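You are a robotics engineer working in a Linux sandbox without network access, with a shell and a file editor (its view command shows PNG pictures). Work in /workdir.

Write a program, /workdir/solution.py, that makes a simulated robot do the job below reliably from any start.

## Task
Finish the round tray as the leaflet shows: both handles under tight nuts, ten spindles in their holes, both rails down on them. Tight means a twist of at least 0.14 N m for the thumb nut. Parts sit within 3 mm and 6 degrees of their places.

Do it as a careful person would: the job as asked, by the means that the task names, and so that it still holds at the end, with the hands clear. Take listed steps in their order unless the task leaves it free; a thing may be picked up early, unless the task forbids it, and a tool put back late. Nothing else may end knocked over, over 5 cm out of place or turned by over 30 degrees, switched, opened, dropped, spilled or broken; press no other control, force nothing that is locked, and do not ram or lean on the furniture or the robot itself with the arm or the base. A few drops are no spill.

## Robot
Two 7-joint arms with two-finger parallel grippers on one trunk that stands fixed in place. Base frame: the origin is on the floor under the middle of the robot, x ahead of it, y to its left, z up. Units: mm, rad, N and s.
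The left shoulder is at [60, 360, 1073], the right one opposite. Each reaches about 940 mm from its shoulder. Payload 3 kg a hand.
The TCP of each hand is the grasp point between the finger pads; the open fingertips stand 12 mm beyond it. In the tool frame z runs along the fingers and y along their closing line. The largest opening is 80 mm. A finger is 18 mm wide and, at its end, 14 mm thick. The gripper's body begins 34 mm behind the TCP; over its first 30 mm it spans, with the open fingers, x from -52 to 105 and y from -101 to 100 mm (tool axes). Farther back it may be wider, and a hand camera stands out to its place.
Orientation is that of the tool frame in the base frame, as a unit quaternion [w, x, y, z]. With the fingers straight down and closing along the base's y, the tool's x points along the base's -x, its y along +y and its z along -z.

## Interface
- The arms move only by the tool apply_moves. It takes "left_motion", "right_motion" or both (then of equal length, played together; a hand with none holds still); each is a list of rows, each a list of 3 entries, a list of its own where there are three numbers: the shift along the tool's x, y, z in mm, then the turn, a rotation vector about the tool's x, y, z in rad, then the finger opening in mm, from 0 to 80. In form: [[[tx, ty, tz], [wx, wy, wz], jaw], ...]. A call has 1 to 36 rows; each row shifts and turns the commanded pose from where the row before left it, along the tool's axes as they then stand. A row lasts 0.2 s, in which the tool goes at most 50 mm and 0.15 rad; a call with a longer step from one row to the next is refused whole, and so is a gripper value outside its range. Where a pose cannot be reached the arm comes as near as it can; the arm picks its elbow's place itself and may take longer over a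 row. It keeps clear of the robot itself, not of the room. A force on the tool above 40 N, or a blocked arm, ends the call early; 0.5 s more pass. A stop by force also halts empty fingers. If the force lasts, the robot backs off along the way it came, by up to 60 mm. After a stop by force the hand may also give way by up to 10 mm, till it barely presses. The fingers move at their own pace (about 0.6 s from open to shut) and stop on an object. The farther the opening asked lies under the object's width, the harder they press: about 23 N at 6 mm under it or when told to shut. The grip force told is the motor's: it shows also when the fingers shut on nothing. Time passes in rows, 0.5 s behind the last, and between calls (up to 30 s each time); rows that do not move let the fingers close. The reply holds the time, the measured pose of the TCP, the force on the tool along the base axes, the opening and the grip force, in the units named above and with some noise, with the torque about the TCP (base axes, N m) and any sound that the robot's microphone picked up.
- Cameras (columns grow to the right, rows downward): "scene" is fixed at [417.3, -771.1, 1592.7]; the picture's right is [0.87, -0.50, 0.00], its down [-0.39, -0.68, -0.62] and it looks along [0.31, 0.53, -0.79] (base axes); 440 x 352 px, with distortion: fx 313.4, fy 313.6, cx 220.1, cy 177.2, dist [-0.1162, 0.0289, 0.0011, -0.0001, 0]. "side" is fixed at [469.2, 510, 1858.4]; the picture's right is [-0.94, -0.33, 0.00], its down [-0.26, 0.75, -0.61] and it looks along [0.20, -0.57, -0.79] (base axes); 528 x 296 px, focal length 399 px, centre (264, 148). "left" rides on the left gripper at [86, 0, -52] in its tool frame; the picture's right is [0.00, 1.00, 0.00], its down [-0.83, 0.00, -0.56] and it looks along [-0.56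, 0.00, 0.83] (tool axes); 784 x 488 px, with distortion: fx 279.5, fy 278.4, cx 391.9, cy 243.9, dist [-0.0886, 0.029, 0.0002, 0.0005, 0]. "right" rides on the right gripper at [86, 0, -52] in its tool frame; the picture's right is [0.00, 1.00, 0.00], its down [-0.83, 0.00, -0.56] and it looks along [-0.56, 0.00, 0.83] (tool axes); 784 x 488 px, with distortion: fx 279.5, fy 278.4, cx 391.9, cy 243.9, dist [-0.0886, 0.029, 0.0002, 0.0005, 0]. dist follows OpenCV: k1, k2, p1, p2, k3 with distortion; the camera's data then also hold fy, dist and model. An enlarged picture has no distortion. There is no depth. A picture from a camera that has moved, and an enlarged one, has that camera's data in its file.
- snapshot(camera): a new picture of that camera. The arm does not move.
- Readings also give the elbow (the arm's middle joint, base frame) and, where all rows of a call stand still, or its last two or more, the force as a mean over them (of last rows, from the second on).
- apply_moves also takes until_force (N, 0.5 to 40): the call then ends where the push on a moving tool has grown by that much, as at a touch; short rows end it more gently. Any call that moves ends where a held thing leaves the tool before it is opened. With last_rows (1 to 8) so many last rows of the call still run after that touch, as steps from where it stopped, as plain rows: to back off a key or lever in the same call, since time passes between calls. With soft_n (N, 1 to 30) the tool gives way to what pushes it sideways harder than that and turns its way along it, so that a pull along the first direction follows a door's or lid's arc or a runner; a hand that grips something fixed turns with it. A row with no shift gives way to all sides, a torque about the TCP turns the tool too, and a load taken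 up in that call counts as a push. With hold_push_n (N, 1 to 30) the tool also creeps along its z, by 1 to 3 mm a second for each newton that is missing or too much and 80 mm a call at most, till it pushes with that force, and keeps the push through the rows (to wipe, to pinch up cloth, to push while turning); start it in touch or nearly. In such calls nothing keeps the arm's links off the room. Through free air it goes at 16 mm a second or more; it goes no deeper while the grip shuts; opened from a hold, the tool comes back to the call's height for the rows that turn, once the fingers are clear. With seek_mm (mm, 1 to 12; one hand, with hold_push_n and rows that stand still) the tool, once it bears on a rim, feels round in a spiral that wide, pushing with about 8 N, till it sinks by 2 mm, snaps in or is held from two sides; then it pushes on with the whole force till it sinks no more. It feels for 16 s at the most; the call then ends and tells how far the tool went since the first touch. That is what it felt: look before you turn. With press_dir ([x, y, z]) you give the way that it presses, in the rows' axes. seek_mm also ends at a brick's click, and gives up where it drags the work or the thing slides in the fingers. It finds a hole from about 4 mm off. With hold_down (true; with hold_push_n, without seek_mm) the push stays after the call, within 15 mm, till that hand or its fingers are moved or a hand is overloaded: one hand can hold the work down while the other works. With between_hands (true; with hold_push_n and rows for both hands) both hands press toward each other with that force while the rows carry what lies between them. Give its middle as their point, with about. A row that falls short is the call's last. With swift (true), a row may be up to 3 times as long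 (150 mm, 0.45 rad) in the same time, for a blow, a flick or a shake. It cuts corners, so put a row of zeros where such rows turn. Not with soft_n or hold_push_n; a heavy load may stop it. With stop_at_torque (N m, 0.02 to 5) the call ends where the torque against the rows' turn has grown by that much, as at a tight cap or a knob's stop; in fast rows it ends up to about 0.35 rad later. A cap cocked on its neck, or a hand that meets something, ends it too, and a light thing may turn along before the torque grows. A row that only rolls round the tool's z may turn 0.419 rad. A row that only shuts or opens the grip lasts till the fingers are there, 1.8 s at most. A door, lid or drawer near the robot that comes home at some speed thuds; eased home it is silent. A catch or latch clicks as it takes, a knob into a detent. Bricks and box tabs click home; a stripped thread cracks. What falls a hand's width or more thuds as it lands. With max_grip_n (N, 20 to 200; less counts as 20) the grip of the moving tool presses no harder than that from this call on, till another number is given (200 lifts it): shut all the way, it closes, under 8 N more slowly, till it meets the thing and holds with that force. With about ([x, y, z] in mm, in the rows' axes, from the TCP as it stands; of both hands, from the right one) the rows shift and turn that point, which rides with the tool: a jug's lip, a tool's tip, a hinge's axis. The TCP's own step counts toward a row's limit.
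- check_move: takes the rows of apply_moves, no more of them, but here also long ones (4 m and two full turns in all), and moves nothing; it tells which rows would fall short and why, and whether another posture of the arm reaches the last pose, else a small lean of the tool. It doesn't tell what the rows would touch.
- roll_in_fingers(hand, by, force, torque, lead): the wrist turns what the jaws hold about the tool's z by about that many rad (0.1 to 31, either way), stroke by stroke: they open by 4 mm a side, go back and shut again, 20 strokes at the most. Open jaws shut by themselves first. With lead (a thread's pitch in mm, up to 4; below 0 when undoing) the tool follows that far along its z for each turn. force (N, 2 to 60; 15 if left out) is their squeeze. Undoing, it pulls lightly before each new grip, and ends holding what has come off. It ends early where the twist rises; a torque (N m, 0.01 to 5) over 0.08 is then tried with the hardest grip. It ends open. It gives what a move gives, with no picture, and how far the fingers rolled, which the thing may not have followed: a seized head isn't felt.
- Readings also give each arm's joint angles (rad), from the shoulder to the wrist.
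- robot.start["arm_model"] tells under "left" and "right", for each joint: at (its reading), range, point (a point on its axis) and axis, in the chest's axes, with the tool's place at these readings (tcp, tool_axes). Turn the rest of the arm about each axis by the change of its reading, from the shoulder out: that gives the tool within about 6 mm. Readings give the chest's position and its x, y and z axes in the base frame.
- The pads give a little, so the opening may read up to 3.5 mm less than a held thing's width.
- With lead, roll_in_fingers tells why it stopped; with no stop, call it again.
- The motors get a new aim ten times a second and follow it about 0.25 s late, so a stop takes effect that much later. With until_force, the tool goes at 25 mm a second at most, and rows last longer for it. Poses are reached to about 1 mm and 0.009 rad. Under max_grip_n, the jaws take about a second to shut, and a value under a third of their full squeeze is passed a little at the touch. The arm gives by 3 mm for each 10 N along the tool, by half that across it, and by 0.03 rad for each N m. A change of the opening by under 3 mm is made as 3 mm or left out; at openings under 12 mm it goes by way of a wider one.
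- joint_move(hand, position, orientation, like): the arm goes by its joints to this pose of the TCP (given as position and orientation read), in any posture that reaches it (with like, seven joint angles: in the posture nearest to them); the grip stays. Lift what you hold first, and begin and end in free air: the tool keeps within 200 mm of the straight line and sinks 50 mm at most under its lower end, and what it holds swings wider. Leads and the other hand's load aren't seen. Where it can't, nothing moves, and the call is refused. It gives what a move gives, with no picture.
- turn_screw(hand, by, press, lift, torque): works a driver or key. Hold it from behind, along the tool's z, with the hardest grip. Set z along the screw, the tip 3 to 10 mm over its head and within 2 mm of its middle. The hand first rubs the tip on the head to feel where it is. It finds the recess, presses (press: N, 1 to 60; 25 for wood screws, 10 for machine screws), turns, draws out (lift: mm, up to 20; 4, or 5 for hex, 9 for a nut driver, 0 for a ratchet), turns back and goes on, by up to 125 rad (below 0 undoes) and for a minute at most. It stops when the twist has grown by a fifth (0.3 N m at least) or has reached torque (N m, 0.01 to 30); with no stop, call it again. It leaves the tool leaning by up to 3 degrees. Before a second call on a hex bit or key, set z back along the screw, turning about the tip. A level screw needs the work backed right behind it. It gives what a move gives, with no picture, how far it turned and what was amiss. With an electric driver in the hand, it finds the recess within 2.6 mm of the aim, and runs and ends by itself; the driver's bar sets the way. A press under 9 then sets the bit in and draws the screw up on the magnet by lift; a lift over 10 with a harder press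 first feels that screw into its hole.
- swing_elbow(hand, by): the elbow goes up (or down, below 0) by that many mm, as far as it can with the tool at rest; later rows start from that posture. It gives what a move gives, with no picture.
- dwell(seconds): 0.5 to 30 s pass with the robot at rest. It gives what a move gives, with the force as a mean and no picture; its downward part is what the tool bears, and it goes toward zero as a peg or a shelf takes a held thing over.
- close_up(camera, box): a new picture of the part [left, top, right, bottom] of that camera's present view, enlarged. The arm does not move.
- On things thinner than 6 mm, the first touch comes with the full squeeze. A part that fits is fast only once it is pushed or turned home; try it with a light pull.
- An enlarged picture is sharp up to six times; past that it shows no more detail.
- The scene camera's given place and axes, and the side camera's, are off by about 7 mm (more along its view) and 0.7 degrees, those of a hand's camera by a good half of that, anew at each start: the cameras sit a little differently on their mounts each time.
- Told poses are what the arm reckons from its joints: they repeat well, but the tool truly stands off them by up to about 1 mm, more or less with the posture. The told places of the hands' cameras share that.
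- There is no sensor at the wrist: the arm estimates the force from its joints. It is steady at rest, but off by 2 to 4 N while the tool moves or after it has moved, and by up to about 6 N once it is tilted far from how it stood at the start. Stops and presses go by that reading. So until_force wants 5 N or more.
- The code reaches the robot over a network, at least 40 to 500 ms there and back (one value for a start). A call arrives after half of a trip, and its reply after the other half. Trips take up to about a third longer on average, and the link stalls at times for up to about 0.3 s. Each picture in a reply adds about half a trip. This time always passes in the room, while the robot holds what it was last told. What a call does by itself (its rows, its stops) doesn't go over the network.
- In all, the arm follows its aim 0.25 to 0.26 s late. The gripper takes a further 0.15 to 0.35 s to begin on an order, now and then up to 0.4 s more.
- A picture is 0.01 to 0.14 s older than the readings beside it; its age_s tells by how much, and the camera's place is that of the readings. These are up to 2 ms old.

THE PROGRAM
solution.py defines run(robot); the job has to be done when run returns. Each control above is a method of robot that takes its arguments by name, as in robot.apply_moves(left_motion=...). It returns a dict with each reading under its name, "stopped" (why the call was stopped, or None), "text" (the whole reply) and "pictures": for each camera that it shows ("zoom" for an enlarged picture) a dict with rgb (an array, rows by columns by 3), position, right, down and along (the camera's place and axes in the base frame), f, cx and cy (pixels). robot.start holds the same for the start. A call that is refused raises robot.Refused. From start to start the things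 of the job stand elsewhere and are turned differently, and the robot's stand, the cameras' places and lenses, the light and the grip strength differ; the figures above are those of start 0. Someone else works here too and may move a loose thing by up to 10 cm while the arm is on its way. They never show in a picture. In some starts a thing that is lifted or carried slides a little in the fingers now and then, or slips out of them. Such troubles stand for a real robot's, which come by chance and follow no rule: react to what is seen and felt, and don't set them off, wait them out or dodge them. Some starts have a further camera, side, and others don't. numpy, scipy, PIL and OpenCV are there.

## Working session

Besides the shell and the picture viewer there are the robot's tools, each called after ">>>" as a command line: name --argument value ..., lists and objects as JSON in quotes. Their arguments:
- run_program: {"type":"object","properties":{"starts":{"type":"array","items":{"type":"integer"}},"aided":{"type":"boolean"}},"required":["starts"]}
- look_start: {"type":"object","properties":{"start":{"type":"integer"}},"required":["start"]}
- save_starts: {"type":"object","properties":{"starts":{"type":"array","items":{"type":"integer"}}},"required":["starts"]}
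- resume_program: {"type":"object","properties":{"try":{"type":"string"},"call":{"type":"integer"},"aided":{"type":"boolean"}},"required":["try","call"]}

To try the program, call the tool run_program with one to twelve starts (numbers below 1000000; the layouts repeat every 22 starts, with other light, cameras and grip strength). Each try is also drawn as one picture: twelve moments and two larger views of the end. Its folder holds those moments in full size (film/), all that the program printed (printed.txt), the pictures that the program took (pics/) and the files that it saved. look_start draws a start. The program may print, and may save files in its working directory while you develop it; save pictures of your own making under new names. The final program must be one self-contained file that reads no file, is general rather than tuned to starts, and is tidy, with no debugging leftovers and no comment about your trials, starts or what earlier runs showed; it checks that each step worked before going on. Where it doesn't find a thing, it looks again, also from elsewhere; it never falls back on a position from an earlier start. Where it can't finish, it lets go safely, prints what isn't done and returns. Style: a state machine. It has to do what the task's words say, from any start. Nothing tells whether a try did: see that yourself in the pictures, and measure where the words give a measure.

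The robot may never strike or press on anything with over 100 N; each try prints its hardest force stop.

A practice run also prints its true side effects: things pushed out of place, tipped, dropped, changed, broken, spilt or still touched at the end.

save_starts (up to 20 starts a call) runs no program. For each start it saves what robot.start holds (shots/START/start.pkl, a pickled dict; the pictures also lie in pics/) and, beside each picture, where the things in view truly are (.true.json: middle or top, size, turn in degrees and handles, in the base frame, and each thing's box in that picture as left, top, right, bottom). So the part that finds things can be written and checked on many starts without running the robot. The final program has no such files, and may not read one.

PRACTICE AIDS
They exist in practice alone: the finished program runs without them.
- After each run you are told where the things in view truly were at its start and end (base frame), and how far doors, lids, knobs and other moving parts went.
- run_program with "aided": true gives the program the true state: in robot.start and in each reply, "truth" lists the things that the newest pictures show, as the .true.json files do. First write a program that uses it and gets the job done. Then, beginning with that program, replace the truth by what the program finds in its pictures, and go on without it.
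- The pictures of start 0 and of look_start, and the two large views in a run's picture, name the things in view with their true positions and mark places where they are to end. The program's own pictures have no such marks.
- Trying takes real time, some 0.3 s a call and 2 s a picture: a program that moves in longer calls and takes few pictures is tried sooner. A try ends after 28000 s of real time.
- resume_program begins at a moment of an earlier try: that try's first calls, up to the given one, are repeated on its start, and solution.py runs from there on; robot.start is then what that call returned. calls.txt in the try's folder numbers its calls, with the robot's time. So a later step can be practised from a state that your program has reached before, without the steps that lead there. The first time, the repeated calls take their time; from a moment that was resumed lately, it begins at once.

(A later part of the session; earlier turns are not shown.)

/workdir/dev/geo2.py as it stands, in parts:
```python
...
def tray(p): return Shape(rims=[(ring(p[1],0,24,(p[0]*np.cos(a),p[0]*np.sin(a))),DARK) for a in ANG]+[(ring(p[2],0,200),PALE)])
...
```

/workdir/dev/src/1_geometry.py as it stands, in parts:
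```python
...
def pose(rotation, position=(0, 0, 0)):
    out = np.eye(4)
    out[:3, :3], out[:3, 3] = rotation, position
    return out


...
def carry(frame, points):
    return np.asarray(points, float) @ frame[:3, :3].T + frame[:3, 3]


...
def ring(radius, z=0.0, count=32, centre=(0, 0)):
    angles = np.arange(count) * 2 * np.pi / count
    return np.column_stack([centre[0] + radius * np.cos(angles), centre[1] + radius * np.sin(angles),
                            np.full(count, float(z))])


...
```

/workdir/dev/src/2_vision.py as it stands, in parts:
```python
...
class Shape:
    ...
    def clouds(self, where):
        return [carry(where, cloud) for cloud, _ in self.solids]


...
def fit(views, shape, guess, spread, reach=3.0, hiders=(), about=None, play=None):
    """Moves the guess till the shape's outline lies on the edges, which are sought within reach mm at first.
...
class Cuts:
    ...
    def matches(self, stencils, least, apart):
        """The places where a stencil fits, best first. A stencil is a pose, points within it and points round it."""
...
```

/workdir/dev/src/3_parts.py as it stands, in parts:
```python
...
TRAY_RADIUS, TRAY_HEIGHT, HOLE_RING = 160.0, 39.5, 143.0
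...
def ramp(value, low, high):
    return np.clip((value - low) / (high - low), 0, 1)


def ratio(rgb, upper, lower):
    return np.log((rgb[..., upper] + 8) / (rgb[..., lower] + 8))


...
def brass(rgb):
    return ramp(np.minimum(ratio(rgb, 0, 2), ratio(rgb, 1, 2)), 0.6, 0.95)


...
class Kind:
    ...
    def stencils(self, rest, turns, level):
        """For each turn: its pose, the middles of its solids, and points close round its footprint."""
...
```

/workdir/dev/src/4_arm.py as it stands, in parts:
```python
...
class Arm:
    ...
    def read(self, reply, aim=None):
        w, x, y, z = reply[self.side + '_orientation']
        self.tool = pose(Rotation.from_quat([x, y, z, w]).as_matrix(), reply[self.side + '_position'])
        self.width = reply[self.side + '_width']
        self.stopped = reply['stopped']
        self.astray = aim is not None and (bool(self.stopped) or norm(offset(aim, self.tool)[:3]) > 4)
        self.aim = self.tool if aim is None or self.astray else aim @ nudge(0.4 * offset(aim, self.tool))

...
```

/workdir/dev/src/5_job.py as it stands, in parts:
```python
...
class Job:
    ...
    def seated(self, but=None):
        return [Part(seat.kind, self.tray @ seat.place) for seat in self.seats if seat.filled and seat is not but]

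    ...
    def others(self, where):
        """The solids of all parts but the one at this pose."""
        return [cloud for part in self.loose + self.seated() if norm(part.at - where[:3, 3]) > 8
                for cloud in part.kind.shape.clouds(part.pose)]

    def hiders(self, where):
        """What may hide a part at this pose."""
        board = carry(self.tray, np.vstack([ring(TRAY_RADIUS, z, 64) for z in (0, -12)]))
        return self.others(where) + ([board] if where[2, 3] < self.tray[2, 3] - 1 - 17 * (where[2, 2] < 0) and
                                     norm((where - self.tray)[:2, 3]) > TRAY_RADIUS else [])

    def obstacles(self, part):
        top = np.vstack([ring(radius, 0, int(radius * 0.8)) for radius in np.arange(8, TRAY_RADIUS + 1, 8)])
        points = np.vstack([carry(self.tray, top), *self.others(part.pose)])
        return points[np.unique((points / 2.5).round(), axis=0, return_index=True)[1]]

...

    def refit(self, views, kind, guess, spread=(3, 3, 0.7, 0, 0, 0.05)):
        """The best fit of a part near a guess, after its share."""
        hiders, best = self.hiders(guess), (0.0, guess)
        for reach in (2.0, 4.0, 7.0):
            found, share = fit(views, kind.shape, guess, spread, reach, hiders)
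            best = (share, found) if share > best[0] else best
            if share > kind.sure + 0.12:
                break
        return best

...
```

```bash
        rough = self.seek_tray(views[:4], self.tray[:3, 3], self.tray[2, 3] + np.arange(-24, 25, 4))
        found, share = self.tray if rough is None else rough, 0.0
        for reach in (12, 6, 2):
            found, share = fit(views, Shape(rims=TRAY_RIMS), found, (6, 6, 6, 0, 0, 0.04), reach,
                               play=(4, 4, 4, 0.01, 0.01, 0.01))
        if share < 0.8:
            self.searches += 1
            return State.FIND_TRAY if self.searches < MOST_TRIES else State.LEAVE
        self.mount, self.tray, self.home, self.searches = views[0].mount, found, found, 0
        self.leads = [self.home[:3, 3] + (*station, 0) for station in STATIONS[:2]]
        return State.SEARCH

    def search(self):
        """Checks the known parts round each lead, and looks there for those that are missing."""
        while self.leads:
            views = self.look_round(self.leads.pop(0))
            middle = views[0].tool[:3, 3]
            if norm((middle - self.tray[:3, 3])[:2]) < 400 and not self.follow_tray(views) and not self.refind_tray():
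                return State.LEAVE
            self.loose = [part for part in self.loose if norm((part.at - middle)[:2]) > 240]
            for kind in KINDS:
                self.find(views, kind, middle)
        return State.CHOOSE

    def find(self, views, kind, middle):
        cuts = Cuts(views, kind.tint, middle, 300, 2.5)
        for rest, turns, levels in kind.rests:
            if self.missing(kind) <= 0:
                return
            matches = [match for level in levels
                       for match in cuts.matches(kind.stencils(rest, turns, self.table + level), 0.4, kind.apart)]
            for guess, _ in sorted(matches, key=lambda match: -match[1])[:40]:
                known = [part.at for part in self.loose + self.seated() if part.kind is kind]
                if self.missing(kind) > 0 and all(norm((at - guess[:3, 3])[:2]) > kind.apart for at in known):
                    share, found = self.refit(views, kind, guess)
                    if share > kind.sure and all(norm((at - found[:3, 3])[:2]) > kind.apart / 2 for at in known):
                        self.loose.append(Part(kind, found))

    def choose(self):
        """Decides on the next step."""
        seat = self.seat = next((seat for seat in self.seats if not seat.done), None)
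        if self.tray_needs_sliding():
            return State.SLIDE_TRAY
        if seat is None:
            return State.INSPECT
        if seat.tries >= MOST_TRIES:
            return State.LEAVE
        if seat.filled:
            return State.TIGHTEN
        if seat.kind is SPINDLE and self.holder_needs_sliding():
            return State.SLIDE_HOLDER
        parts = sorted(self.loose_of(seat.kind), key=lambda part: -norm((part.at - SHOULDER)[:2]))
        if seat.kind is SPINDLE and self.anchor is not None and parts:
            parts.sort(key=lambda part, anchor=self.anchor_spindle(): part is anchor)
        if any(self.choose_grasp(part, seat) for part in parts):
            return State.PICK
        if self.searches >= len(STATIONS):
            return State.LEAVE
        self.leads.append(self.home[:3, 3] + (*STATIONS[self.searches], 0))
        self.searches += 1
        return State.SEARCH

    def tray_needs_sliding(self):
        """The far seats are out of reach till the tray is drawn nearer; afterwards it goes back."""
        if self.slides >= 8 or not all(seat.filled for seat in self.seats if seat.kind is HANDLE):
            return False
        if all(seat.done for seat in self.seats if seat.place[0, 3] > 0):
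            self.shift = -self.tray_slid
            return norm(self.shift) > 20
        excess = max(norm((carry(self.tray, (*hole, 0)) - SHOULDER)[:2]) for hole in HOLES) - 780
        self.shift = np.array([-excess - 16, 0, 0])
        return excess > 0

    def slide_tray(self):
        """Draws the tray by the handle whose pull turns it the straighter."""
        self.slides += 1
        handles = [part for part in self.seated() if part.kind is HANDLE]
        turning = np.sign(self.shift[0]) * (heading(self.tray) - heading(self.home) + 0.01)
        handles.sort(key=lambda part: -turning * part.at[1])
        before = self.tray[:3, 3]
        way = self.slide() if any(self.choose_grasp(handle) for handle in handles) else None
        if way is not None:
            self.tray = flat(*way) @ self.tray
        if not self.refind_tray():
            return State.LEAVE
        if way is not None:
            self.tray_slid += (self.tray[:3, 3] - before) * (1, 1, 0)
        return State.CHOOSE

    def standing_spindles(self):
        return [part for part in self.loose_of(SPINDLE) if part.pose[2, 2] > 0.9]

    def anchor_spindle(self):
        return min(self.standing_spindles(), key=lambda part: norm(part.at - self.anchor), default=None)

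    def holder_needs_sliding(self):
        """The holder is drawn within reach by one of its spindles, and pushed back before that one is taken."""
        standing = self.standing_spindles()
        if self.slides >= 8 or not standing:
            return False
        if len(standing) == 1:
            self.shift = -self.holder_slid
            return norm(self.shift) > 20
        excess = max(part.at[0] - SHOULDER[0] - np.sqrt(max(845 ** 2 - (part.at[1] - SHOULDER[1]) ** 2, 0))
                     for part in standing)
        if self.anchor is None:
            self.anchor = np.mean([part.at for part in standing], axis=0) - (35, 0, 0)
        self.shift = np.array([-min(excess + 12, self.anchor[0] - SHOULDER[0] - 560), 0, 0])
        return excess > 0 and self.shift[0] < -12

    def slide_holder(self):
        self.slides += 1
        spindle = self.anchor_spindle()
        way = self.slide() if self.choose_grasp(spindle) else None
        if way is not None:
            self.holder_slid += way
            self.anchor = spindle.at + way
        self.loose = [part for part in self.loose if part not in self.standing_spindles()]
        self.leads.append(self.anchor + (35, 0, 0))
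        return State.SEARCH

    def pick(self):
        self.seat.tries += 1
        if not self.take_hold():
            return self.lose(self.part.at)
        self.loose.remove(self.part)
        if not (self.arm.move(raised(self.arm.aim, 15), step=3) and self.holding()):
            return self.lose(self.part.at)
        return State.PLACE

    def seat_pose(self, height=0.0):
        """Where the tool is when the held part stands so high over its seat."""
        return raised(self.tray @ self.seat.place @ self.twist @ inv(self.hold), height)

    def aim_at_seat(self):
        """Measures the tray and the held part anew. Tells whether both were seen."""
        views = [self.look()]
        if self.part.kind in (NUT, SPINDLE):
            views.append(self.look_closer(views[0], carry(views[0].tool, (0, 0, 12)), 30))
        return self.follow_hold(views) and self.follow_tray(views[:1], 2.0)

    def place(self):
        arm, entry = self.arm, self.seat.kind.entry
        for attempt in range(4):
            if not (self.travel(self.seat_pose()) and self.holding()):
                break
            view = self.look()
            self.follow_hold([view])
            if not self.follow_tray([view], 4.0):
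                if self.refind_tray():
                    continue
                return State.LEAVE
            if self.lower(self.seat_pose(entry + 12), rest=3) and self.aim_at_seat() and self.insert():
                self.let_go()
                return State.CHECK
            if not self.holding():
                break
        return self.lose(arm.tool[:3, 3]) if not self.holding() else State.LEAVE

    def insert(self):
        """Lowers the part onto its seat, feeling beside it if it catches. Tells whether it is down."""
        arm, entry = self.arm, self.seat.kind.entry
        for aside in ((0, 0), (0, 0), (1.2, 0), (-1.2, 0), (0, 1.2), (0, -1.2)):
            beside = flat(*carry(flat(0, 0, 0, yaw_and_lean(arm.aim)[0]), (*aside, 0)))
            if arm.settle(beside @ self.seat_pose(entry + 2.5)):
                arm.move(beside @ self.seat_pose(0.3), step=1.2, rest=2, until_force=7)
            if not (self.holding() and self.aim_at_seat()):
                return False
            if arm.tool[2, 3] - self.seat_pose()[2, 3] < 2.5:
                return True
            arm.move(raised(arm.tool, 4), step=2)
        return False

    def sits(self, views, seat):
        """Whether the views show a part in the seat."""
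        goal = self.tray @ seat.place
        share, found = self.refit(views, seat.kind, goal, (1, 1, 2, 0.04, 0.04, 0.01))
        miss = offset(goal, found)
        return share > seat.kind.sure - 0.15 and norm(miss[:3]) < 2.8 and norm(miss[3:5]) < 0.09

    def check(self):
        seat = self.seat
        self.arm.move(raised(self.arm.aim, 20), step=5)
        self.arm.move(raised(self.arm.aim, 25), step=15, rest=3)
        seat.filled = True
        views = [self.look()]
        if not (self.follow_tray(views) and self.sits(views, seat)):
            seat.filled = self.refind_tray() and self.sits(self.look_round(self.tray[:3, 3]), seat)
        if not seat.filled:
            return self.lose(self.tray[:3, 3])
        seat.done, self.searches = seat.kind is not NUT, 0
        return State.CHOOSE

    def over_nut(self, height, roll):
        return tool_at(carry(self.tray, (*self.seat.place[:2, 3], height)), heading(self.tray) + roll)

    def measure_nut(self):
        """Looks at the nut from the side of the handle's bow, and notes how high it stands."""
        seat = self.seat
        if not self.arm.move(self.over_nut(62, STROKE), step=10, jaw=NUT.jaw, rest=3, until_force=10):
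            return False
        views = [self.look()]
        if not self.follow_tray(views):
            return False
        views.append(self.look_closer(views[0], carry(self.tray @ seat.place, (0, 0, 10)), 25))
        share, found = self.refit(views, NUT, self.tray @ seat.place, (0.3, 0.3, 4, 0, 0, 0))
        if share > NUT.sure - 0.1:
            seat.place[2, 3] = found[2, 3] - self.tray[2, 3]
        return share > NUT.sure - 0.1

    def tighten(self):
        """Runs the nut down in strokes short enough to miss the handle's bow, then tries its twist."""
        seat, arm = self.seat, self.arm
        seat.tries += 1
        if norm((arm.tool[:3, 3] - carry(self.tray, seat.place[:3, 3]))[:2]) > 10:
            self.travel(self.over_nut(62, STROKE), jaw=NUT.jaw)
        if not self.measure_nut():
            if not self.refind_tray():
                return State.LEAVE
            seat.filled = self.sits(self.look_round(self.tray[:3, 3]), seat)
            return State.CHOOSE
        height, fall = seat.place[2, 3], PITCH * 2 * STROKE / (2 * np.pi)
        roll = np.array([0, 0, 0, 0, 0, STROKE / 2])
        stroke, jaws = [0 * roll, *[roll] * 4, 0 * roll, *[-roll] * 4], [0] * 5 + [27] * 5
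        free = True
        while free and height > NUT_DOWN - 3 * fall:
            free = (arm.move(self.over_nut(max(height + 17, 21), STROKE), step=5, jaw=27, until_force=10)
                    and arm.play(stroke * 3, jaws * 3))
            height -= 3 * fall
        twisted = False
        if free and arm.move(self.over_nut(21, 0.7), rest=1):
            arm.read(self.robot.roll_in_fingers(hand='right', by=1.2, lead=PITCH, torque=0.16))
            twisted = 'torque' in (arm.stopped or '')
        arm.set_jaw(NUT.jaw)
        arm.move(raised(arm.aim, 22), step=6)
        seat.place[2, 3] = max(height, NUT_DOWN)
        seat.done = self.measure_nut() and twisted and seat.place[2, 3] < NUT_DOWN + 1.2
        return State.CHOOSE

    def inspect(self):
        """Looks at the finished tray from all sides, and takes up again whatever is not in its seat."""
        self.inspections += 1
        views = self.look_round(self.tray[:3, 3])
        if not self.follow_tray(views) and self.refind_tray():
            views = self.look_round(self.tray[:3, 3])
        for seat in [seat for seat in self.seats if not self.sits(views, seat)]:
            print(f'The {seat.name} is not seen in its seat.')
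        return State.LEAVE

    def leave(self):
        """Sets down what is still held, takes the hand clear and tells what is left to do."""
        if self.hold is not None:
            self.travel(self.part.pose @ inv(self.hold))
            self.arm.move(self.part.pose @ inv(self.hold), step=3, until_force=7)
            self.let_go()
        if self.tray is not None:
            self.travel(tool_at(SHOULDER + (440, 0, -50), 0))
        undone = [seat.name for seat in self.seats if not seat.done]
        print('Not done: ' + ', '.join(undone) + '.' if undone else 'The tray is finished.')


def run(robot):
    Job(robot).run()
E
cat > dev/debug.py <<'E'


# ======== dev only
import pickle, time, traceback, sys
np.set_printoptions(precision=2, suppress=True, linewidth=250)
_log = open('debug.txt', 'w'); _n = dict(calls=0, clock=0, pics=0, truth=None, t0=time.process_time())
def say(*a): print(*a, file=_log, flush=True)
def six(T): o = offset(np.eye(4), T); return np.r_[o[:3], np.degrees(o[3:])]
class Spy:
    def __init__(s, r): s._r = r; s.start = r.start; s.Refused = r.Refused
    def __getattr__(s, name):
        f = getattr(s._r, name)
        def call(**kw):
            rep = f(**kw); _n['calls'] += 1
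            if 'clock' in rep: _n['clock'] = rep['clock']
            if rep.get('truth'): _n['truth'] = rep['truth']
            if name in ('snapshot', 'close_up'): say(f"  #{_n['calls']} {name}")
            elif 'right_position' in rep:
                w, x, y, z = rep['right_orientation']; T = pose(Rotation.from_quat([x, y, z, w]).as_matrix(), rep['right_position']); yaw, lean = yaw_and_lean(T)
                extra = [l for l in rep['text'].split('\n') if l and not l.startswith(('left_', 'right_', 'chest', 'clock', 'right joints', 'left joints', 'stopped in'))]
                say(f"  #{_n['calls']} t{rep['clock']:.0f} {name[:5]} n{len(kw.get('right_motion', []))}", T[:3, 3].round(1), 'y%.2f' % yaw, lean, 'f', np.array(rep['right_ft_force']), 'w', rep['right_width'], 'q6 %.2f' % rep['right_joint angles'][5], ('STOP ' + rep['stopped'][:150]) if rep['stopped'] else '', extra or '')
            return rep
        return call
_fit = fit
def fit(views, shape, guess, spread, reach=3.0, hiders=(), about=None, play=None):
    T, sh = _fit(views, shape, guess, spread, reach, hiders, about, play)
    name = next((k.name + ('-held' if about is not None else '') for k in KINDS if shape is k.shape or shape is k.held), 'tray')
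    if sys._getframe(2).f_code.co_name != 'find':
        say(f'     fit {name} v{len(views)} r{reach} {sh:.2f}', T[:3, 3].round(1), 'd', np.r_[(T - guess)[:3, 3], np.degrees(Rotation.from_matrix(T[:3, :3] @ guess[:3, :3].T).as_rotvec())].round(1))
    return T, sh
def _pack(job):
    def enc(v):
        if isinstance(v, Part): return ('P', v.kind.name, v.pose, job.loose.index(v) if v in job.loose else -1)
        if isinstance(v, Seat): return ('S', job.seats.index(v))
        return v
    d = {k: enc(v) for k, v in vars(job).items() if k not in ('robot', 'arm', 'seats', 'loose')}
    return d, [{k: v for k, v in vars(s).items() if k != 'kind'} for s in job.seats], [{**vars(p), 'kind': p.kind.name} for p in job.loose], job.arm.jaw
def _unpack(job, packed):
    d, seats, loose, jaw = packed; K = {k.name: k for k in KINDS}
    for s, v in zip(job.seats, seats): vars(s).update(v)
    job.loose = [Part(**{**p, 'kind': K[p['kind']]}) for p in loose]; job.arm.jaw = jaw
    for k, v in d.items():
        if isinstance(v, tuple) and v and isinstance(v[0], str): v = job.seats[v[1]] if v[0] == 'S' else job.loose[v[3]] if v[3] >= 0 else Part(K[v[1]], v[2])
        setattr(job, k, v)
RESUME = None
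STOP_AFTER = None
def HOOK(job, state): return state
def run(robot):
    job = Job(Spy(robot)); state = State.PARK_LEFT; states = {}
    if RESUME:
        name, packed, _n['calls'] = pickle.loads(RESUME); _unpack(job, packed); state = State[name]
    try:
        while state is not None:
            state = HOOK(job, state)
            if state is None: break
            states[_n['calls']] = (state.name, pickle.loads(pickle.dumps(_pack(job))), _n['calls']); pickle.dump(states, open('states.pkl', 'wb'))
            say(f"== {state.name} call {_n['calls']} t{_n['clock']:.0f} cpu{time.process_time() - _n['t0']:.0f}", job.seat.name if job.seat else '', f'try{job.seat.tries}' if job.seat else '')
            new = getattr(job, state.name.lower())()
            if state is State.SEARCH: say('   loose', ' '.join(f"{p.kind.name[0]}({p.at[0]:.0f},{p.at[1]:.0f},{p.at[2]:.0f}{'' if p.pose[2,2]>.9 else ' lying'})" for p in job.loose))
            state = new
    except Exception:
        say(traceback.format_exc()); print(traceback.format_exc()[-600:])
E
cat > dev/build.py <<'E'
"""python3 dev/build.py final | dev [run_folder call] [extra.py]"""
import sys,glob,pickle
src=''.join(open(f).read() for f in sorted(glob.glob('/workdir/dev/src/*.py')))
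if sys.argv[1]=='dev':
    src+=open('/workdir/dev/debug.py').read(); a=sys.argv[2:]
    if a and not a[0].endswith('.py'):
        st=pickle.load(open(f'/workdir/runs/{a[0]}/states.pkl','rb'))[int(a[1])]; src+='RESUME = %r\n'%pickle.dumps(st); a=a[2:]; print('resume in',st[0])
    if a: src+=open(a[0]).read()
open('/workdir/solution.py','w').write(src); compile(src,'solution.py','exec')
E
python3 dev/build.py dev && cat > /tmp/t5.py <<'E'
exec(open('/workdir/dev/off.py').read())
for f in ('4_arm','5_job'): exec(open(f'/workdir/dev/src/{f}.py').read())
cal=pickle.load(open('/tmp/cal.pkl','rb'))
for s in map(int,sys.argv[1:]):
    V,tr=load(s); m,T=cal[s]
    class Rb: start=pickle.load(open(f'shots/{s}/start.pkl','rb'))
    J=Job(Rb); t0=time.time()
    r=J.seek_tray(V[:2],(750,-300),1053-np.arange(150,420,8)); r2=J.seek_tray(V[2:6],r[:3,3],r[2,3]+np.arange(-24,25,4)); print(s,six(inv(T)@r),six(inv(T)@r2))
    for v in V: v.remount(m)
    J.tray=J.home=T
    for vs in (V[11:15],V[15:]):
        for k in KINDS: J.find(vs,k,vs[0].tool[:3,3])
        print('  %.1fs'%(time.time()-t0),''.join(p.kind.name[0] for p in J.loose))
    if len(sys.argv)<4:
      for seat in J.seats:
        t0=time.time()
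        if seat.name=='near left nut': J.tray_needs_sliding(); J.tray=flat(*J.shift+[10,0,0])@J.tray; print(J.shift)
        if seat.name=='near spindle 1': J.tray=T
        if seat.name=='far spindle 1':
            J.holder_needs_sliding(); a=J.anchor_spindle(); print('tow',J.shift,a.at,J.choose_grasp(a),yaw_and_lean(a.pose@J.grip))
            for p in J.standing_spindles(): p.pose=flat(*J.shift)@p.pose
            J.anchor=a.at; J.holder_slid=np.zeros(3)
        st=J.choose(); 
        if st is not State.PICK: print(seat.name,st); break
        a=J.part.pose@J.grip; b=J.tray@seat.place@J.twist@J.grip
        print(seat.name,'%.1fs'%(time.time()-t0),a[:3,3].round(),np.hstack(yaw_and_lean(a)),'%.0f'%stretch(a),'->',b[:3,3].round(),np.hstack(yaw_and_lean(b)),'%.0f'%stretch(b))
        J.loose.remove(J.part); seat.filled=seat.done=True
E
python3 /tmp/t5.py 1
```

```text
1 [-2.77 -9.92 -0.34  0.   -0.   -0.95] [ 1.22  2.08 -0.34  0.   -0.    0.05]
  55.5s nnnnssssssssss
  68.9s nnnnsssssssssshhrr
left handle 0.0s [ 740. -655.  763.] [ 0.13  0.   -0.  ] 661 -> [ 765. -144.  793.] [ 3.14 -0.   -0.  ] 653
right handle 0.0s [ 734. -610.  763.] [ 0.13  0.   -0.  ] 639 -> [ 765. -388.  793.] [-0. -0. -0.] 622
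[-88.95   0.     0.  ]
near left nut 0.1s [652. 109. 746.] [2.36 0.   0.  ] 678 -> [ 628. -144.  786.] [ 0.26 -0.   -0.  ] 526
far left nut 0.1s [652.  59. 746.] [0.79 0.   0.  ] 648 -> [ 744. -144.  786.] [ 2.88 -0.   -0.  ] 634
near right nut 0.1s [652.   9. 746.] [0.79 0.   0.  ] 621 -> [ 628. -388.  786.] [ 0.26 -0.   -0.  ] 487
far right nut 0.1s [652. -41. 746.] [2.36 0.   0.  ] 597 -> [ 744. -388.  786.] [ 2.88 -0.   -0.  ] 602
tow [-112.33    0.      0.  ] [760.08  33.92 757.8 ] True (np.float64(1.0478959754640176), array([0.09, 0.16]))
far spindle 1 0.3s [758.  99. 770.] [3.67 0.26 0.15] 702 -> [ 795. -358.  788.] [ 1.57 -0.   -0.3 ] 656
far spindle 2 0.1s [757.  34. 770.] [0.52 0.1  0.06] 697 -> [ 820. -315.  788.] [1.57 0.   0.12] 677
far spindle 3 0.1s [703.  99. 770.] [0.79 0.04 0.04] 697 -> [ 829. -266.  788.] [1.57 0.   0.06] 690
far spindle 4 0.0s [758. -31. 770.] [ 2.09 -0.   -0.  ] 690 -> [ 820. -217.  788.] [ 1.57 -0.   -0.  ] 690
far spindle 5 0.0s [703.  34. 770.] [ 2.09  0.   -0.  ] 673 -> [ 795. -174.  788.] [ 1.83 -0.   -0.  ] 675
far rail 0.0s [ 724. -537.  744.] [ 3.27 -0.    0.  ] 611 -> [ 829. -266.  809.] [ 1.57 -0.   -0.  ] 689
near spindle 1 0.0s [648.  99. 770.] [2.09 0.   0.  ] 665 -> [ 655. -174.  788.] [ 1.83 -0.   -0.  ] 541
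near spindle 2 0.0s [703. -31. 770.] [ 2.09 -0.   -0.  ] 641 -> [ 630. -217.  788.] [ 1.83 -0.   -0.  ] 506
near spindle 3 0.0s [593.  99. 770.] [ 2.09 -0.   -0.  ] 623 -> [ 622. -266.  788.] [ 1.57 -0.   -0.  ] 488
near spindle 4 0.0s [648. -31. 770.] [ 2.1  0.  -0. ] 593 -> [ 630. -315.  788.] [ 1.57 -0.   -0.  ] 490
near spindle 5 0.0s [648.  34. 770.] [2.1 0.  0. ] 627 -> [ 655. -358.  788.] [ 1.57 -0.   -0.  ] 513
near rail 0.0s [ 693. -490.  744.] [0.3 0.  0. ] 571 -> [ 624. -291.  809.] [ 1.74 -0.   -0.  ] 484
```

```bash
cd /workdir && python3 - <<'E'
p='dev/src/3_parts.py'; s=open(p).read()
s=s.replace('''    return ramp(np.minimum(ratio(rgb, 0, 2), ratio(rgb, 1, 2)), 0.6, 0.95)
''','''    yellow = ramp(np.minimum(ratio(rgb, 0, 2), ratio(rgb, 1, 2)), 0.6, 0.95)
    return cv2.morphologyEx(yellow, cv2.MORPH_CLOSE, np.ones((9, 9)))
''')
open(p,'w').write(s)
p='dev/src/5_job.py'; s=open(p).read()
s=s.replace('''        for reach in (2.0, 4.0, 7.0):
            found, share = fit(views, kind.shape, guess, spread, reach, hiders)
            best = (share, found) if share > best[0] else best
            if share > kind.sure + 0.12:
                break
''','''        for reach in (4.0, 2.0, 7.0):
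            found, share = fit(views, kind.shape, guess, spread, reach, hiders)
            best = (share, found) if share > best[0] else best
            if not kind.sure - doubt < best[0] < kind.sure + 0.12:
                break
''').replace("spread=(3, 3, 0.7, 0, 0, 0.05)):","spread=(3, 3, 0.7, 0, 0, 0.05), doubt=1.0):")
s=s.replace('''            matches = [match for level in levels
                       for match in cuts.matches(kind.stencils(rest, turns, self.table + level), 0.4, kind.apart)]
            for guess, _ in sorted(matches, key=lambda match: -match[1])[:40]:
''','''            matches = [match for level in levels for match in
                       cuts.matches(kind.stencils(rest, turns, self.table + level), kind.sure - 0.18, kind.apart)]
            for guess, _ in sorted(matches, key=lambda match: -match[1])[:40]:
''').replace("share, found = self.refit(views, kind, guess)\n                    if share > kind.sure and","share, found = self.refit(views, kind, guess, doubt=0.2)\n                    if share > kind.sure and")
s=s.replace('''        return self.others(where) + ([board] if where[2, 3] < self.tray[2, 3] - 1 - 17 * (where[2, 2] < 0) and
                                     norm((where - self.tray)[:2, 3]) > TRAY_RADIUS else [])
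''','''        return self.others(where) + ([board] if norm((where - self.tray)[:2, 3]) > TRAY_RADIUS else [])
''')
s=s.replace("for part in self.loose + self.seated() if norm(part.at - where[:3, 3]) > 8\n","for part in self.loose + self.seated() if 8 < norm(part.at - where[:3, 3]) < 260\n")
s=s.replace('"""The solids of all parts but the one at this pose."""','"""The solids of the parts round the one at this pose."""')
s=s.replace('''    def obstacles(self, part):
        top = np.vstack([ring(radius, 0, int(radius * 0.8)) for radius in np.arange(8, TRAY_RADIUS + 1, 8)])
        points = np.vstack([carry(self.tray, top), *self.others(part.pose)])
''','''    def obstacles(self, but):
        """Points on the tray's top and on all parts but one."""
        top = np.vstack([ring(radius, 0, int(radius * 0.8)) for radius in np.arange(8, TRAY_RADIUS + 1, 8)])
        parts = [part for part in self.loose + self.seated() if norm(part.at - but.at) > 8]
        points = np.vstack([carry(self.tray, top), *(cloud for p in parts for cloud in p.kind.shape.clouds(p.pose))])
''')
open(p,'w').write(s)
E
python3 /tmp/t5.py 1 2 3 4 5 6 7 8 9 10 11 12; python3 dev/build.py dev
```

```text
1 [-2.77 -9.92 -0.34  0.   -0.   -0.95] [ 1.22  2.08 -0.34  0.   -0.    0.05]
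  15.6s nnnnsssssssss
  22.0s nnnnssssssssshhrr
2 [-2.21  1.49  7.45  0.    0.    0.08] [1.79 1.57 3.45 0.   0.   0.08]
  14.6s nnnnssssss
  20.8s nnnnsssssshhrr
3 [-0.73 -6.44 -0.73  0.   -0.    0.01] [-1.15  1.55 -0.73  0.   -0.    1.01]
  13.2s nnnnssssssss
  17.7s nnnnsssssssshhrr
4 [ 0.61 -4.37 -1.08 -0.   -0.   -0.5 ] [ 0.29 -0.38 -1.08 -0.   -0.    0.5 ]
  11.6s nnnnsssss
  15.9s nnnnssssshhrr
5 [ 2.5   2.65 -0.65  0.    0.   -0.44] [-1.46 -1.39 -0.65  0.    0.    0.56]
  11.9s nnnsssss
  18.4s nnnssssshhrr
6 [ 3.61 -4.14 -8.76 -0.   -0.    0.06] [-0.59 -0.36 -8.76 -0.   -0.    1.06]
  12.2s nnnssssss
  16.9s nnnsssssshhrr
7 [ 0.68  1.22  0.77 -0.   -0.    0.68] [ 0.68  1.22  0.77 -0.   -0.   -0.32]
  12.6s nnnnsssssssss
  17.9s nnnnssssssssshhrr
8 [-5.03  3.77 -0.18 -0.   -0.    0.21] [-0.88 -0.08 -4.18 -0.   -0.    0.21]
  11.6s nnnnssssss
  15.4s nnnnsssssshhrr
9 [ 2.66 -1.38 -8.13 -0.    0.   -0.31] [-1.34 -1.42 -4.13 -0.    0.   -0.31]
  13.6s nnnsssssssss
  19.2s nnnssssssssshhrr
10 [ 2.33  2.05 -1.18  0.    0.   -0.63] [-1.85 -1.76 -1.18  0.    0.   -0.63]
  12.6s nnnssssss
  19.7s nnnsssssshhrr
11 [ 0.28  5.19 -1.1  -0.    0.    0.46] [ 0.45  1.2  -1.1  -0.    0.    0.46]
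  15.3s nnsssssss
  20.8s nnssssssshhrr
12 [-4.37 -1.8  -0.22 -0.   -0.   -0.65] [-0.06  1.87 -4.22 -0.   -0.   -0.65]
  14.7s nnnnssssss
  21.7s nnnnsssssshhrr
```

```bash
cd /workdir && wc -l dev/src/*.py dev/debug.py && cat dev/src/1_geometry.py dev/src/2_vision.py
```

```text
   88 dev/src/1_geometry.py
  219 dev/src/2_vision.py
  173 dev/src/3_parts.py
  142 dev/src/4_arm.py
  529 dev/src/5_job.py
   62 dev/debug.py
 1213 total
"""Finishes the round tray in the leaflet's order: handles, nuts, far spindles and rail, near spindles and rail.

The right arm does the work and sees with its hand camera; the left arm keeps out of the way.
Poses are 4 x 4 matrices in the base frame unless said otherwise. Units are mm, rad and N.
"""
from dataclasses import dataclass, field
from enum import Enum, auto
from itertools import product

import cv2
import numpy as np
from numpy.linalg import inv, norm
from scipy.spatial.transform import Rotation

# ---------------------------------------------------------------- geometry

SHOULDER = np.array([60.0, -360.0, 1073.0])
FINGERS_DOWN = np.diag([-1.0, 1.0, -1.0])
UP = np.array([0.0, 0.0, 1.0])


def turn(vector):
    return Rotation.from_rotvec(vector).as_matrix()


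def pose(rotation, position=(0, 0, 0)):
    out = np.eye(4)
    out[:3, :3], out[:3, 3] = rotation, position
    return out


def flat(x, y, z, yaw=0.0):
    return pose(turn([0, 0, yaw]), (x, y, z))


def nudge(six):
    """The pose given by a shift and a rotation vector."""
    return pose(turn(six[3:]), six[:3])


def offset(start, end):
    """The shift and the rotation vector that lead from one pose to another, in the axes of the first."""
    step = inv(start) @ end
    return np.concatenate([step[:3, 3], Rotation.from_matrix(step[:3, :3]).as_rotvec()])


def carry(frame, points):
    return np.asarray(points, float) @ frame[:3, :3].T + frame[:3, 3]


def raised(frame, height):
    return flat(0, 0, height) @ frame


def heading(frame):
    return np.arctan2(frame[1, 0], frame[0, 0])


def bearing(point):
    """The direction in which a point lies from the right shoulder."""
    return np.arctan2(point[1] - SHOULDER[1], point[0] - SHOULDER[0])


def tool_at(position, yaw, lean=(0, 0)):
    """Fingers down, turned by yaw, then leaning so that they point along the level vector lean."""
    return pose(turn([lean[1], -lean[0], 0]) @ turn([0, 0, yaw]) @ FINGERS_DOWN, position)


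def yaw_and_lean(tool):
    """The inverse of tool_at, with the yaw counted so that the wrist need not pass its stop."""
    along = tool[:3, 2]
    level = max(np.hypot(along[0], along[1]), 1e-9)
    lean = along[:2] / level * np.arctan2(level, -along[2])
    yaw = heading(turn([-lean[1], lean[0], 0]) @ tool[:3, :3] @ FINGERS_DOWN)
    stop = bearing(tool[:3, 3]) - 2.3
    return stop + (yaw - stop) % (2 * np.pi), lean


def ring(radius, z=0.0, count=32, centre=(0, 0)):
    angles = np.arange(count) * 2 * np.pi / count
    return np.column_stack([centre[0] + radius * np.cos(angles), centre[1] + radius * np.sin(angles),
                            np.full(count, float(z))])


def block(xs, ys, zs):
    return np.array(list(product(xs, ys, zs)), float)


# ---------------------------------------------------------------- seeing

CAMERA = pose(turn([0, -np.arcsin(0.5626), 0]) @ turn([0, 0, np.pi / 2]), (86.5, 0, -52.15))


class Shape:
    """Convex solids and level rims. Each has a tone: the mix of red, green and blue that falls at its outline.

    A solid with no tone only hides what is behind it."""

    def __init__(self, solids=(), rims=()):
        self.solids, self.rims = list(solids), list(rims)

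    def clouds(self, where):
        return [carry(where, cloud) for cloud, _ in self.solids]


def finger_clouds(opening):
    """The fingers as convex solids in the tool's axes."""
    half, clouds = opening / 2, []
    for side in (1, -1):
        clouds.append(block((-10, 10), (side * (half - 0.3), side * (half + 15)), (-11, 11.5)))
        clouds.append(np.vstack([block((-10, 10), (side * (half + 6), side * (half + 16)), (-8,)),
                                 block((-12, 12), (side * (half + 12), side * (half + 28)), (-28, -45))]))
    return clouds


class View:
    """A picture of the hand camera. The mount tells how the camera truly sits, against its told place."""

    def __init__(self, picture, mount, opening):
        u, _, vt = np.linalg.svd(np.column_stack([picture[axis] for axis in ('right', 'down', 'along')]))
        self.told = pose(u @ vt, picture['position'])
        self.tool = self.told @ inv(CAMERA)
        self.focal = np.array([picture['f'], picture.get('fy', picture['f'])])
        self.centre = np.array([picture['cx'], picture['cy']])
        self.dist = np.array(picture.get('dist', np.zeros(5)), float)
        self.rgb = np.asarray(picture['rgb'], np.float32)
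        self.fingers = [carry(self.tool, cloud) for cloud in finger_clouds(opening)]
        self.remount(mount)

    def remount(self, mount):
        self.mount = mount
        self.inward = inv(self.told @ nudge(mount))

    def depth(self, points):
        return carry(self.inward, points)[..., 2]

    def project(self, points):
        inside = carry(self.inward, points)
        x, y = (np.clip(inside[..., k] / np.maximum(inside[..., 2], 1.0), -8, 8) for k in (0, 1))
        k1, k2, p1, p2, k3 = self.dist
        r2 = np.minimum(x * x + y * y, 4.0)
        gain = 1 + r2 * (k1 + r2 * (k2 + r2 * k3))
        bent = np.stack([x * gain + 2 * p1 * x * y + p2 * (r2 + 2 * x * x),
                         y * gain + 2 * p2 * x * y + p1 * (r2 + 2 * y * y)], -1)
        return bent * self.focal + self.centre

    def clear_of(self, clouds, margin):
        """A mask that is 1 where none of the convex clouds shows, nor the picture's border."""
        mask = np.zeros(self.rgb.shape[:2], np.uint8)
        mask[3:-3, 3:-3] = 1
        for cloud in clouds:
            cv2.fillConvexPoly(mask, cv2.convexHull((self.project(cloud) * 16).astype(np.int32)), 0, shift=4)
        return cv2.erode(mask, np.ones((2 * margin + 1,) * 2, np.uint8))


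def sample(image, pixels, way=cv2.INTER_LINEAR):
    pixels = np.atleast_2d(pixels[..., 0]).astype(np.float32), np.atleast_2d(pixels[..., 1]).astype(np.float32)
    return cv2.remap(image, *pixels, way, borderMode=cv2.BORDER_CONSTANT)


def lit(mask, pixels):
    return sample(mask, pixels, cv2.INTER_NEAREST)[0] > 0 if len(pixels) else np.zeros(0, bool)


def outline(view, shape, where, spacing=4.0):
    """The points of a shape that lie on its outline in a view, with the outline's normals and tones there."""
    clouds, pieces = shape.clouds(where), []
    beside = view.clear_of(clouds, 0)
    for (cloud, tone), placed in zip(shape.solids, clouds):
        if tone is None:
            continue
        pixels = view.project(placed)
        order = cv2.convexHull(pixels.astype(np.float32), returnPoints=False).ravel()
        sides = pixels[np.roll(order, -1)] - pixels[order]
        lengths = np.maximum(norm(sides, axis=1), 1e-9)
        ends = np.cumsum(lengths)
        marks = np.arange(spacing / 2, min(ends[-1], 4000), spacing)
        side = np.searchsorted(ends, marks)
        share = ((ends[side] - marks) / lengths[side])[:, None]
        points = cloud[order[side]] * share + cloud[np.roll(order, -1)[side]] * (1 - share)
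        normals = sides[side, ::-1] * (1, -1) / lengths[side, None]
        pieces.append((points, normals, tone, lit(beside, view.project(carry(where, points)) + 1.5 * normals)))
    if shape.rims:
        level = shape.rims[0][0][0, 2]
        bare = view.clear_of([c for (own, _), c in zip(shape.solids, clouds) if own[:, 2].min() > level - 0.5], 1)
    for loop, tone in shape.rims:
        pixels = view.project(carry(where, loop))
        along = np.roll(pixels, -1, 0) - np.roll(pixels, 1, 0)
        normals = along[:, ::-1] * (1, -1) / np.maximum(norm(along, axis=1), 1e-9)[:, None]
        pieces.append((loop, normals * np.sign(((pixels - pixels.mean(0)) * normals).sum()), tone, lit(bare, pixels)))
    return [np.vstack(column) for column in zip(*[(points[keep], normals[keep], np.tile(tone, (keep.sum(), 1)))
                                                  for points, normals, tone, keep in pieces])]


def edges(view, pixels, normals, tones, reach):
    """How far along each normal the edge lies at which the tone falls, and whether there is one."""
    step = max(0.4, reach / 16)
    half = int(np.ceil(reach / step)) + 3
    offsets = np.arange(-half, half + 1) * step
    across = normals[:, ::-1] * (1, -1)
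    lines = pixels[:, None] + offsets[None, :, None] * normals[:, None]
    last = np.array(view.rgb.shape[1::-1]) - 2.5
    colour = sum(sample(view.rgb, np.clip(lines + shift * across[:, None], 1.5, last), cv2.INTER_CUBIC)
                 for shift in (-1, 0, 1)) / 3
    level = (colour * tones[:, None]).sum(2)
    fall = (level[:, :-4] + level[:, 1:-3] - level[:, 3:-1] - level[:, 4:]) / (6 * step)
    offsets = offsets[2:-2]
    peak = (fall[:, 1:-1] >= fall[:, :-2]) & (fall[:, 1:-1] > fall[:, 2:])
    merit = peak * fall[:, 1:-1] * (1 - 0.5 * (offsets[1:-1] / (reach + step)) ** 2)
    best, rows = merit.argmax(1) + 1, np.arange(len(pixels))
    before, top, after = (fall[rows, best + k] for k in (-1, 0, 1))
    between = np.clip(0.5 * (before - after) / np.minimum(before - 2 * top + after, -1e-6), -1, 1)
    return offsets[best] + step * between, merit.max(1) > 0.6 + 0.012 * colour.mean(2).max(1)


def fit(views, shape, guess, spread, reach=3.0, hiders=(), about=None, play=None):
    """Moves the guess till the shape's outline lies on the edges, which are sought within reach mm at first.

    The spread tells how far it may shift along and turn about the axes of the pose about (else: level axes).
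    With play, the views' mount is moved too. Returns the pose and the share of the outline that is borne out."""
    about = flat(*guess[:3, 3]) if about is None else about
    local = inv(about) @ guess
    spread = np.maximum(np.concatenate([spread, () if play is None else play]), 1e-6)
    change, share, mount = np.zeros(len(spread)), 0.0, views[0].mount
    masks = [view.clear_of([*view.fingers, *hiders], 2) for view in views]

    def placed(values):
        if play is not None:
            for view in views:
                view.remount(mount + values[6:])
        return about @ nudge(values[:6]) @ local

    def misses(values):
        where = placed(values)
        return np.concatenate([(view.project(carry(where, points)) * normals).sum(1) - edge
                               for view, points, normals, edge in seen])

    for span in [*np.geomspace(reach, 0.6, 6), 0.6]:
        where, seen, found, width = placed(change), [], [], []
        for view, mask in zip(views, masks):
            points, normals, tones = outline(view, shape, where)
            pixels, depths = view.project(carry(where, points)), view.depth(carry(where, points))
            keep = lit(mask, pixels) & (depths > 20)
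            if keep.sum() >= 6:
                band = max(span * view.focal[0] / np.median(depths[keep]), 1.5)
                offsets, clear = edges(view, pixels[keep], normals[keep], tones[keep], band)
                seen.append((view, points[keep], normals[keep], (pixels * normals).sum(1)[keep] + offsets))
                found.append(clear)
                width.append(np.full(len(clear), band))
        if not seen:
            return guess, 0.0
        found, width, miss = np.concatenate(found), np.concatenate(width), misses(change)
        slope = np.column_stack([(misses(change + 1e-4 * unit) - miss) / 1e-4 for unit in np.eye(len(change))])
        step = np.zeros(len(change))
        for softness in (1.0, 0.5, 0.3, 0.3):
            weight = found / (1 + ((miss + slope @ step) / (softness * width)) ** 2) ** 2 / (0.8 * width) ** 2
            step = np.linalg.solve(slope.T @ (slope * weight[:, None]) + np.diag(spread ** -2.0),
                                   -slope.T @ (weight * miss) - change / spread ** 2)
        change = change + step
        share = float(np.mean(found & (abs(miss + slope @ step) < 0.6 * width)))
    return placed(change), share


class Cuts:
    """Level cuts through the room round a point, each telling how much the views show of a tint there."""

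    def __init__(self, views, tint, middle, half, pitch):
        self.pitch, self.made = pitch, {}
        steps = np.arange(-half, half + pitch, pitch)
        self.grid = np.stack(np.meshgrid(middle[0] + steps, middle[1] + steps, indexing='ij'), -1)
        self.sources = [(view, tint(view.rgb).astype(np.float32), view.clear_of(view.fingers, 3)) for view in views]

    def cut(self, z):
        z = 2 * round(z / 2)
        if z not in self.made:
            points = np.dstack([self.grid, np.full(self.grid.shape[:2], z)])
            total, weights = 0.0, 0.0
            for view, image, mask in self.sources:
                pixels, rays = view.project(points), points - view.told[:3, 3]
                steep = np.clip(-rays[..., 2] / norm(rays, axis=-1) - 0.45, 0, 0.3)
                weight = sample(mask, pixels, cv2.INTER_NEAREST) * steep
                total, weights = total + weight * sample(image, pixels), weights + weight
            self.made[z] = (total / np.maximum(weights, 0.15)).astype(np.float32)
        return self.made[z]

    def mean_at(self, points):
        """For each place of the grid, the mean tint at these points, whose x and y count from that place."""
        size, total = len(self.grid), np.zeros(self.grid.shape[:2], np.float32)
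        for x, y, z in points:
            i, j = round(x / self.pitch), round(y / self.pitch)
            total[max(-i, 0):size - max(i, 0), max(-j, 0):size - max(j, 0)] += \
                self.cut(z)[max(i, 0):size - max(-i, 0), max(j, 0):size - max(-j, 0)]
        return total / len(points)

    def matches(self, stencils, least, apart):
        """The places where a stencil fits, best first. A stencil is a pose, points within it and points round it."""
        best, which = np.zeros(self.grid.shape[:2], np.float32), np.zeros(self.grid.shape[:2], int)
        for index, (frame, within, around) in enumerate(stencils):
            score = self.mean_at(carry(frame, within)) - self.mean_at(carry(frame, around))
            which[score > best] = index
            best = np.maximum(best, score)
        while best.max() > least:
            spot = np.unravel_index(best.argmax(), best.shape)
            yield flat(*self.grid[spot], 0) @ stencils[which[spot]][0], best[spot]
            best[norm(self.grid - self.grid[spot], axis=-1) < apart] = 0
```

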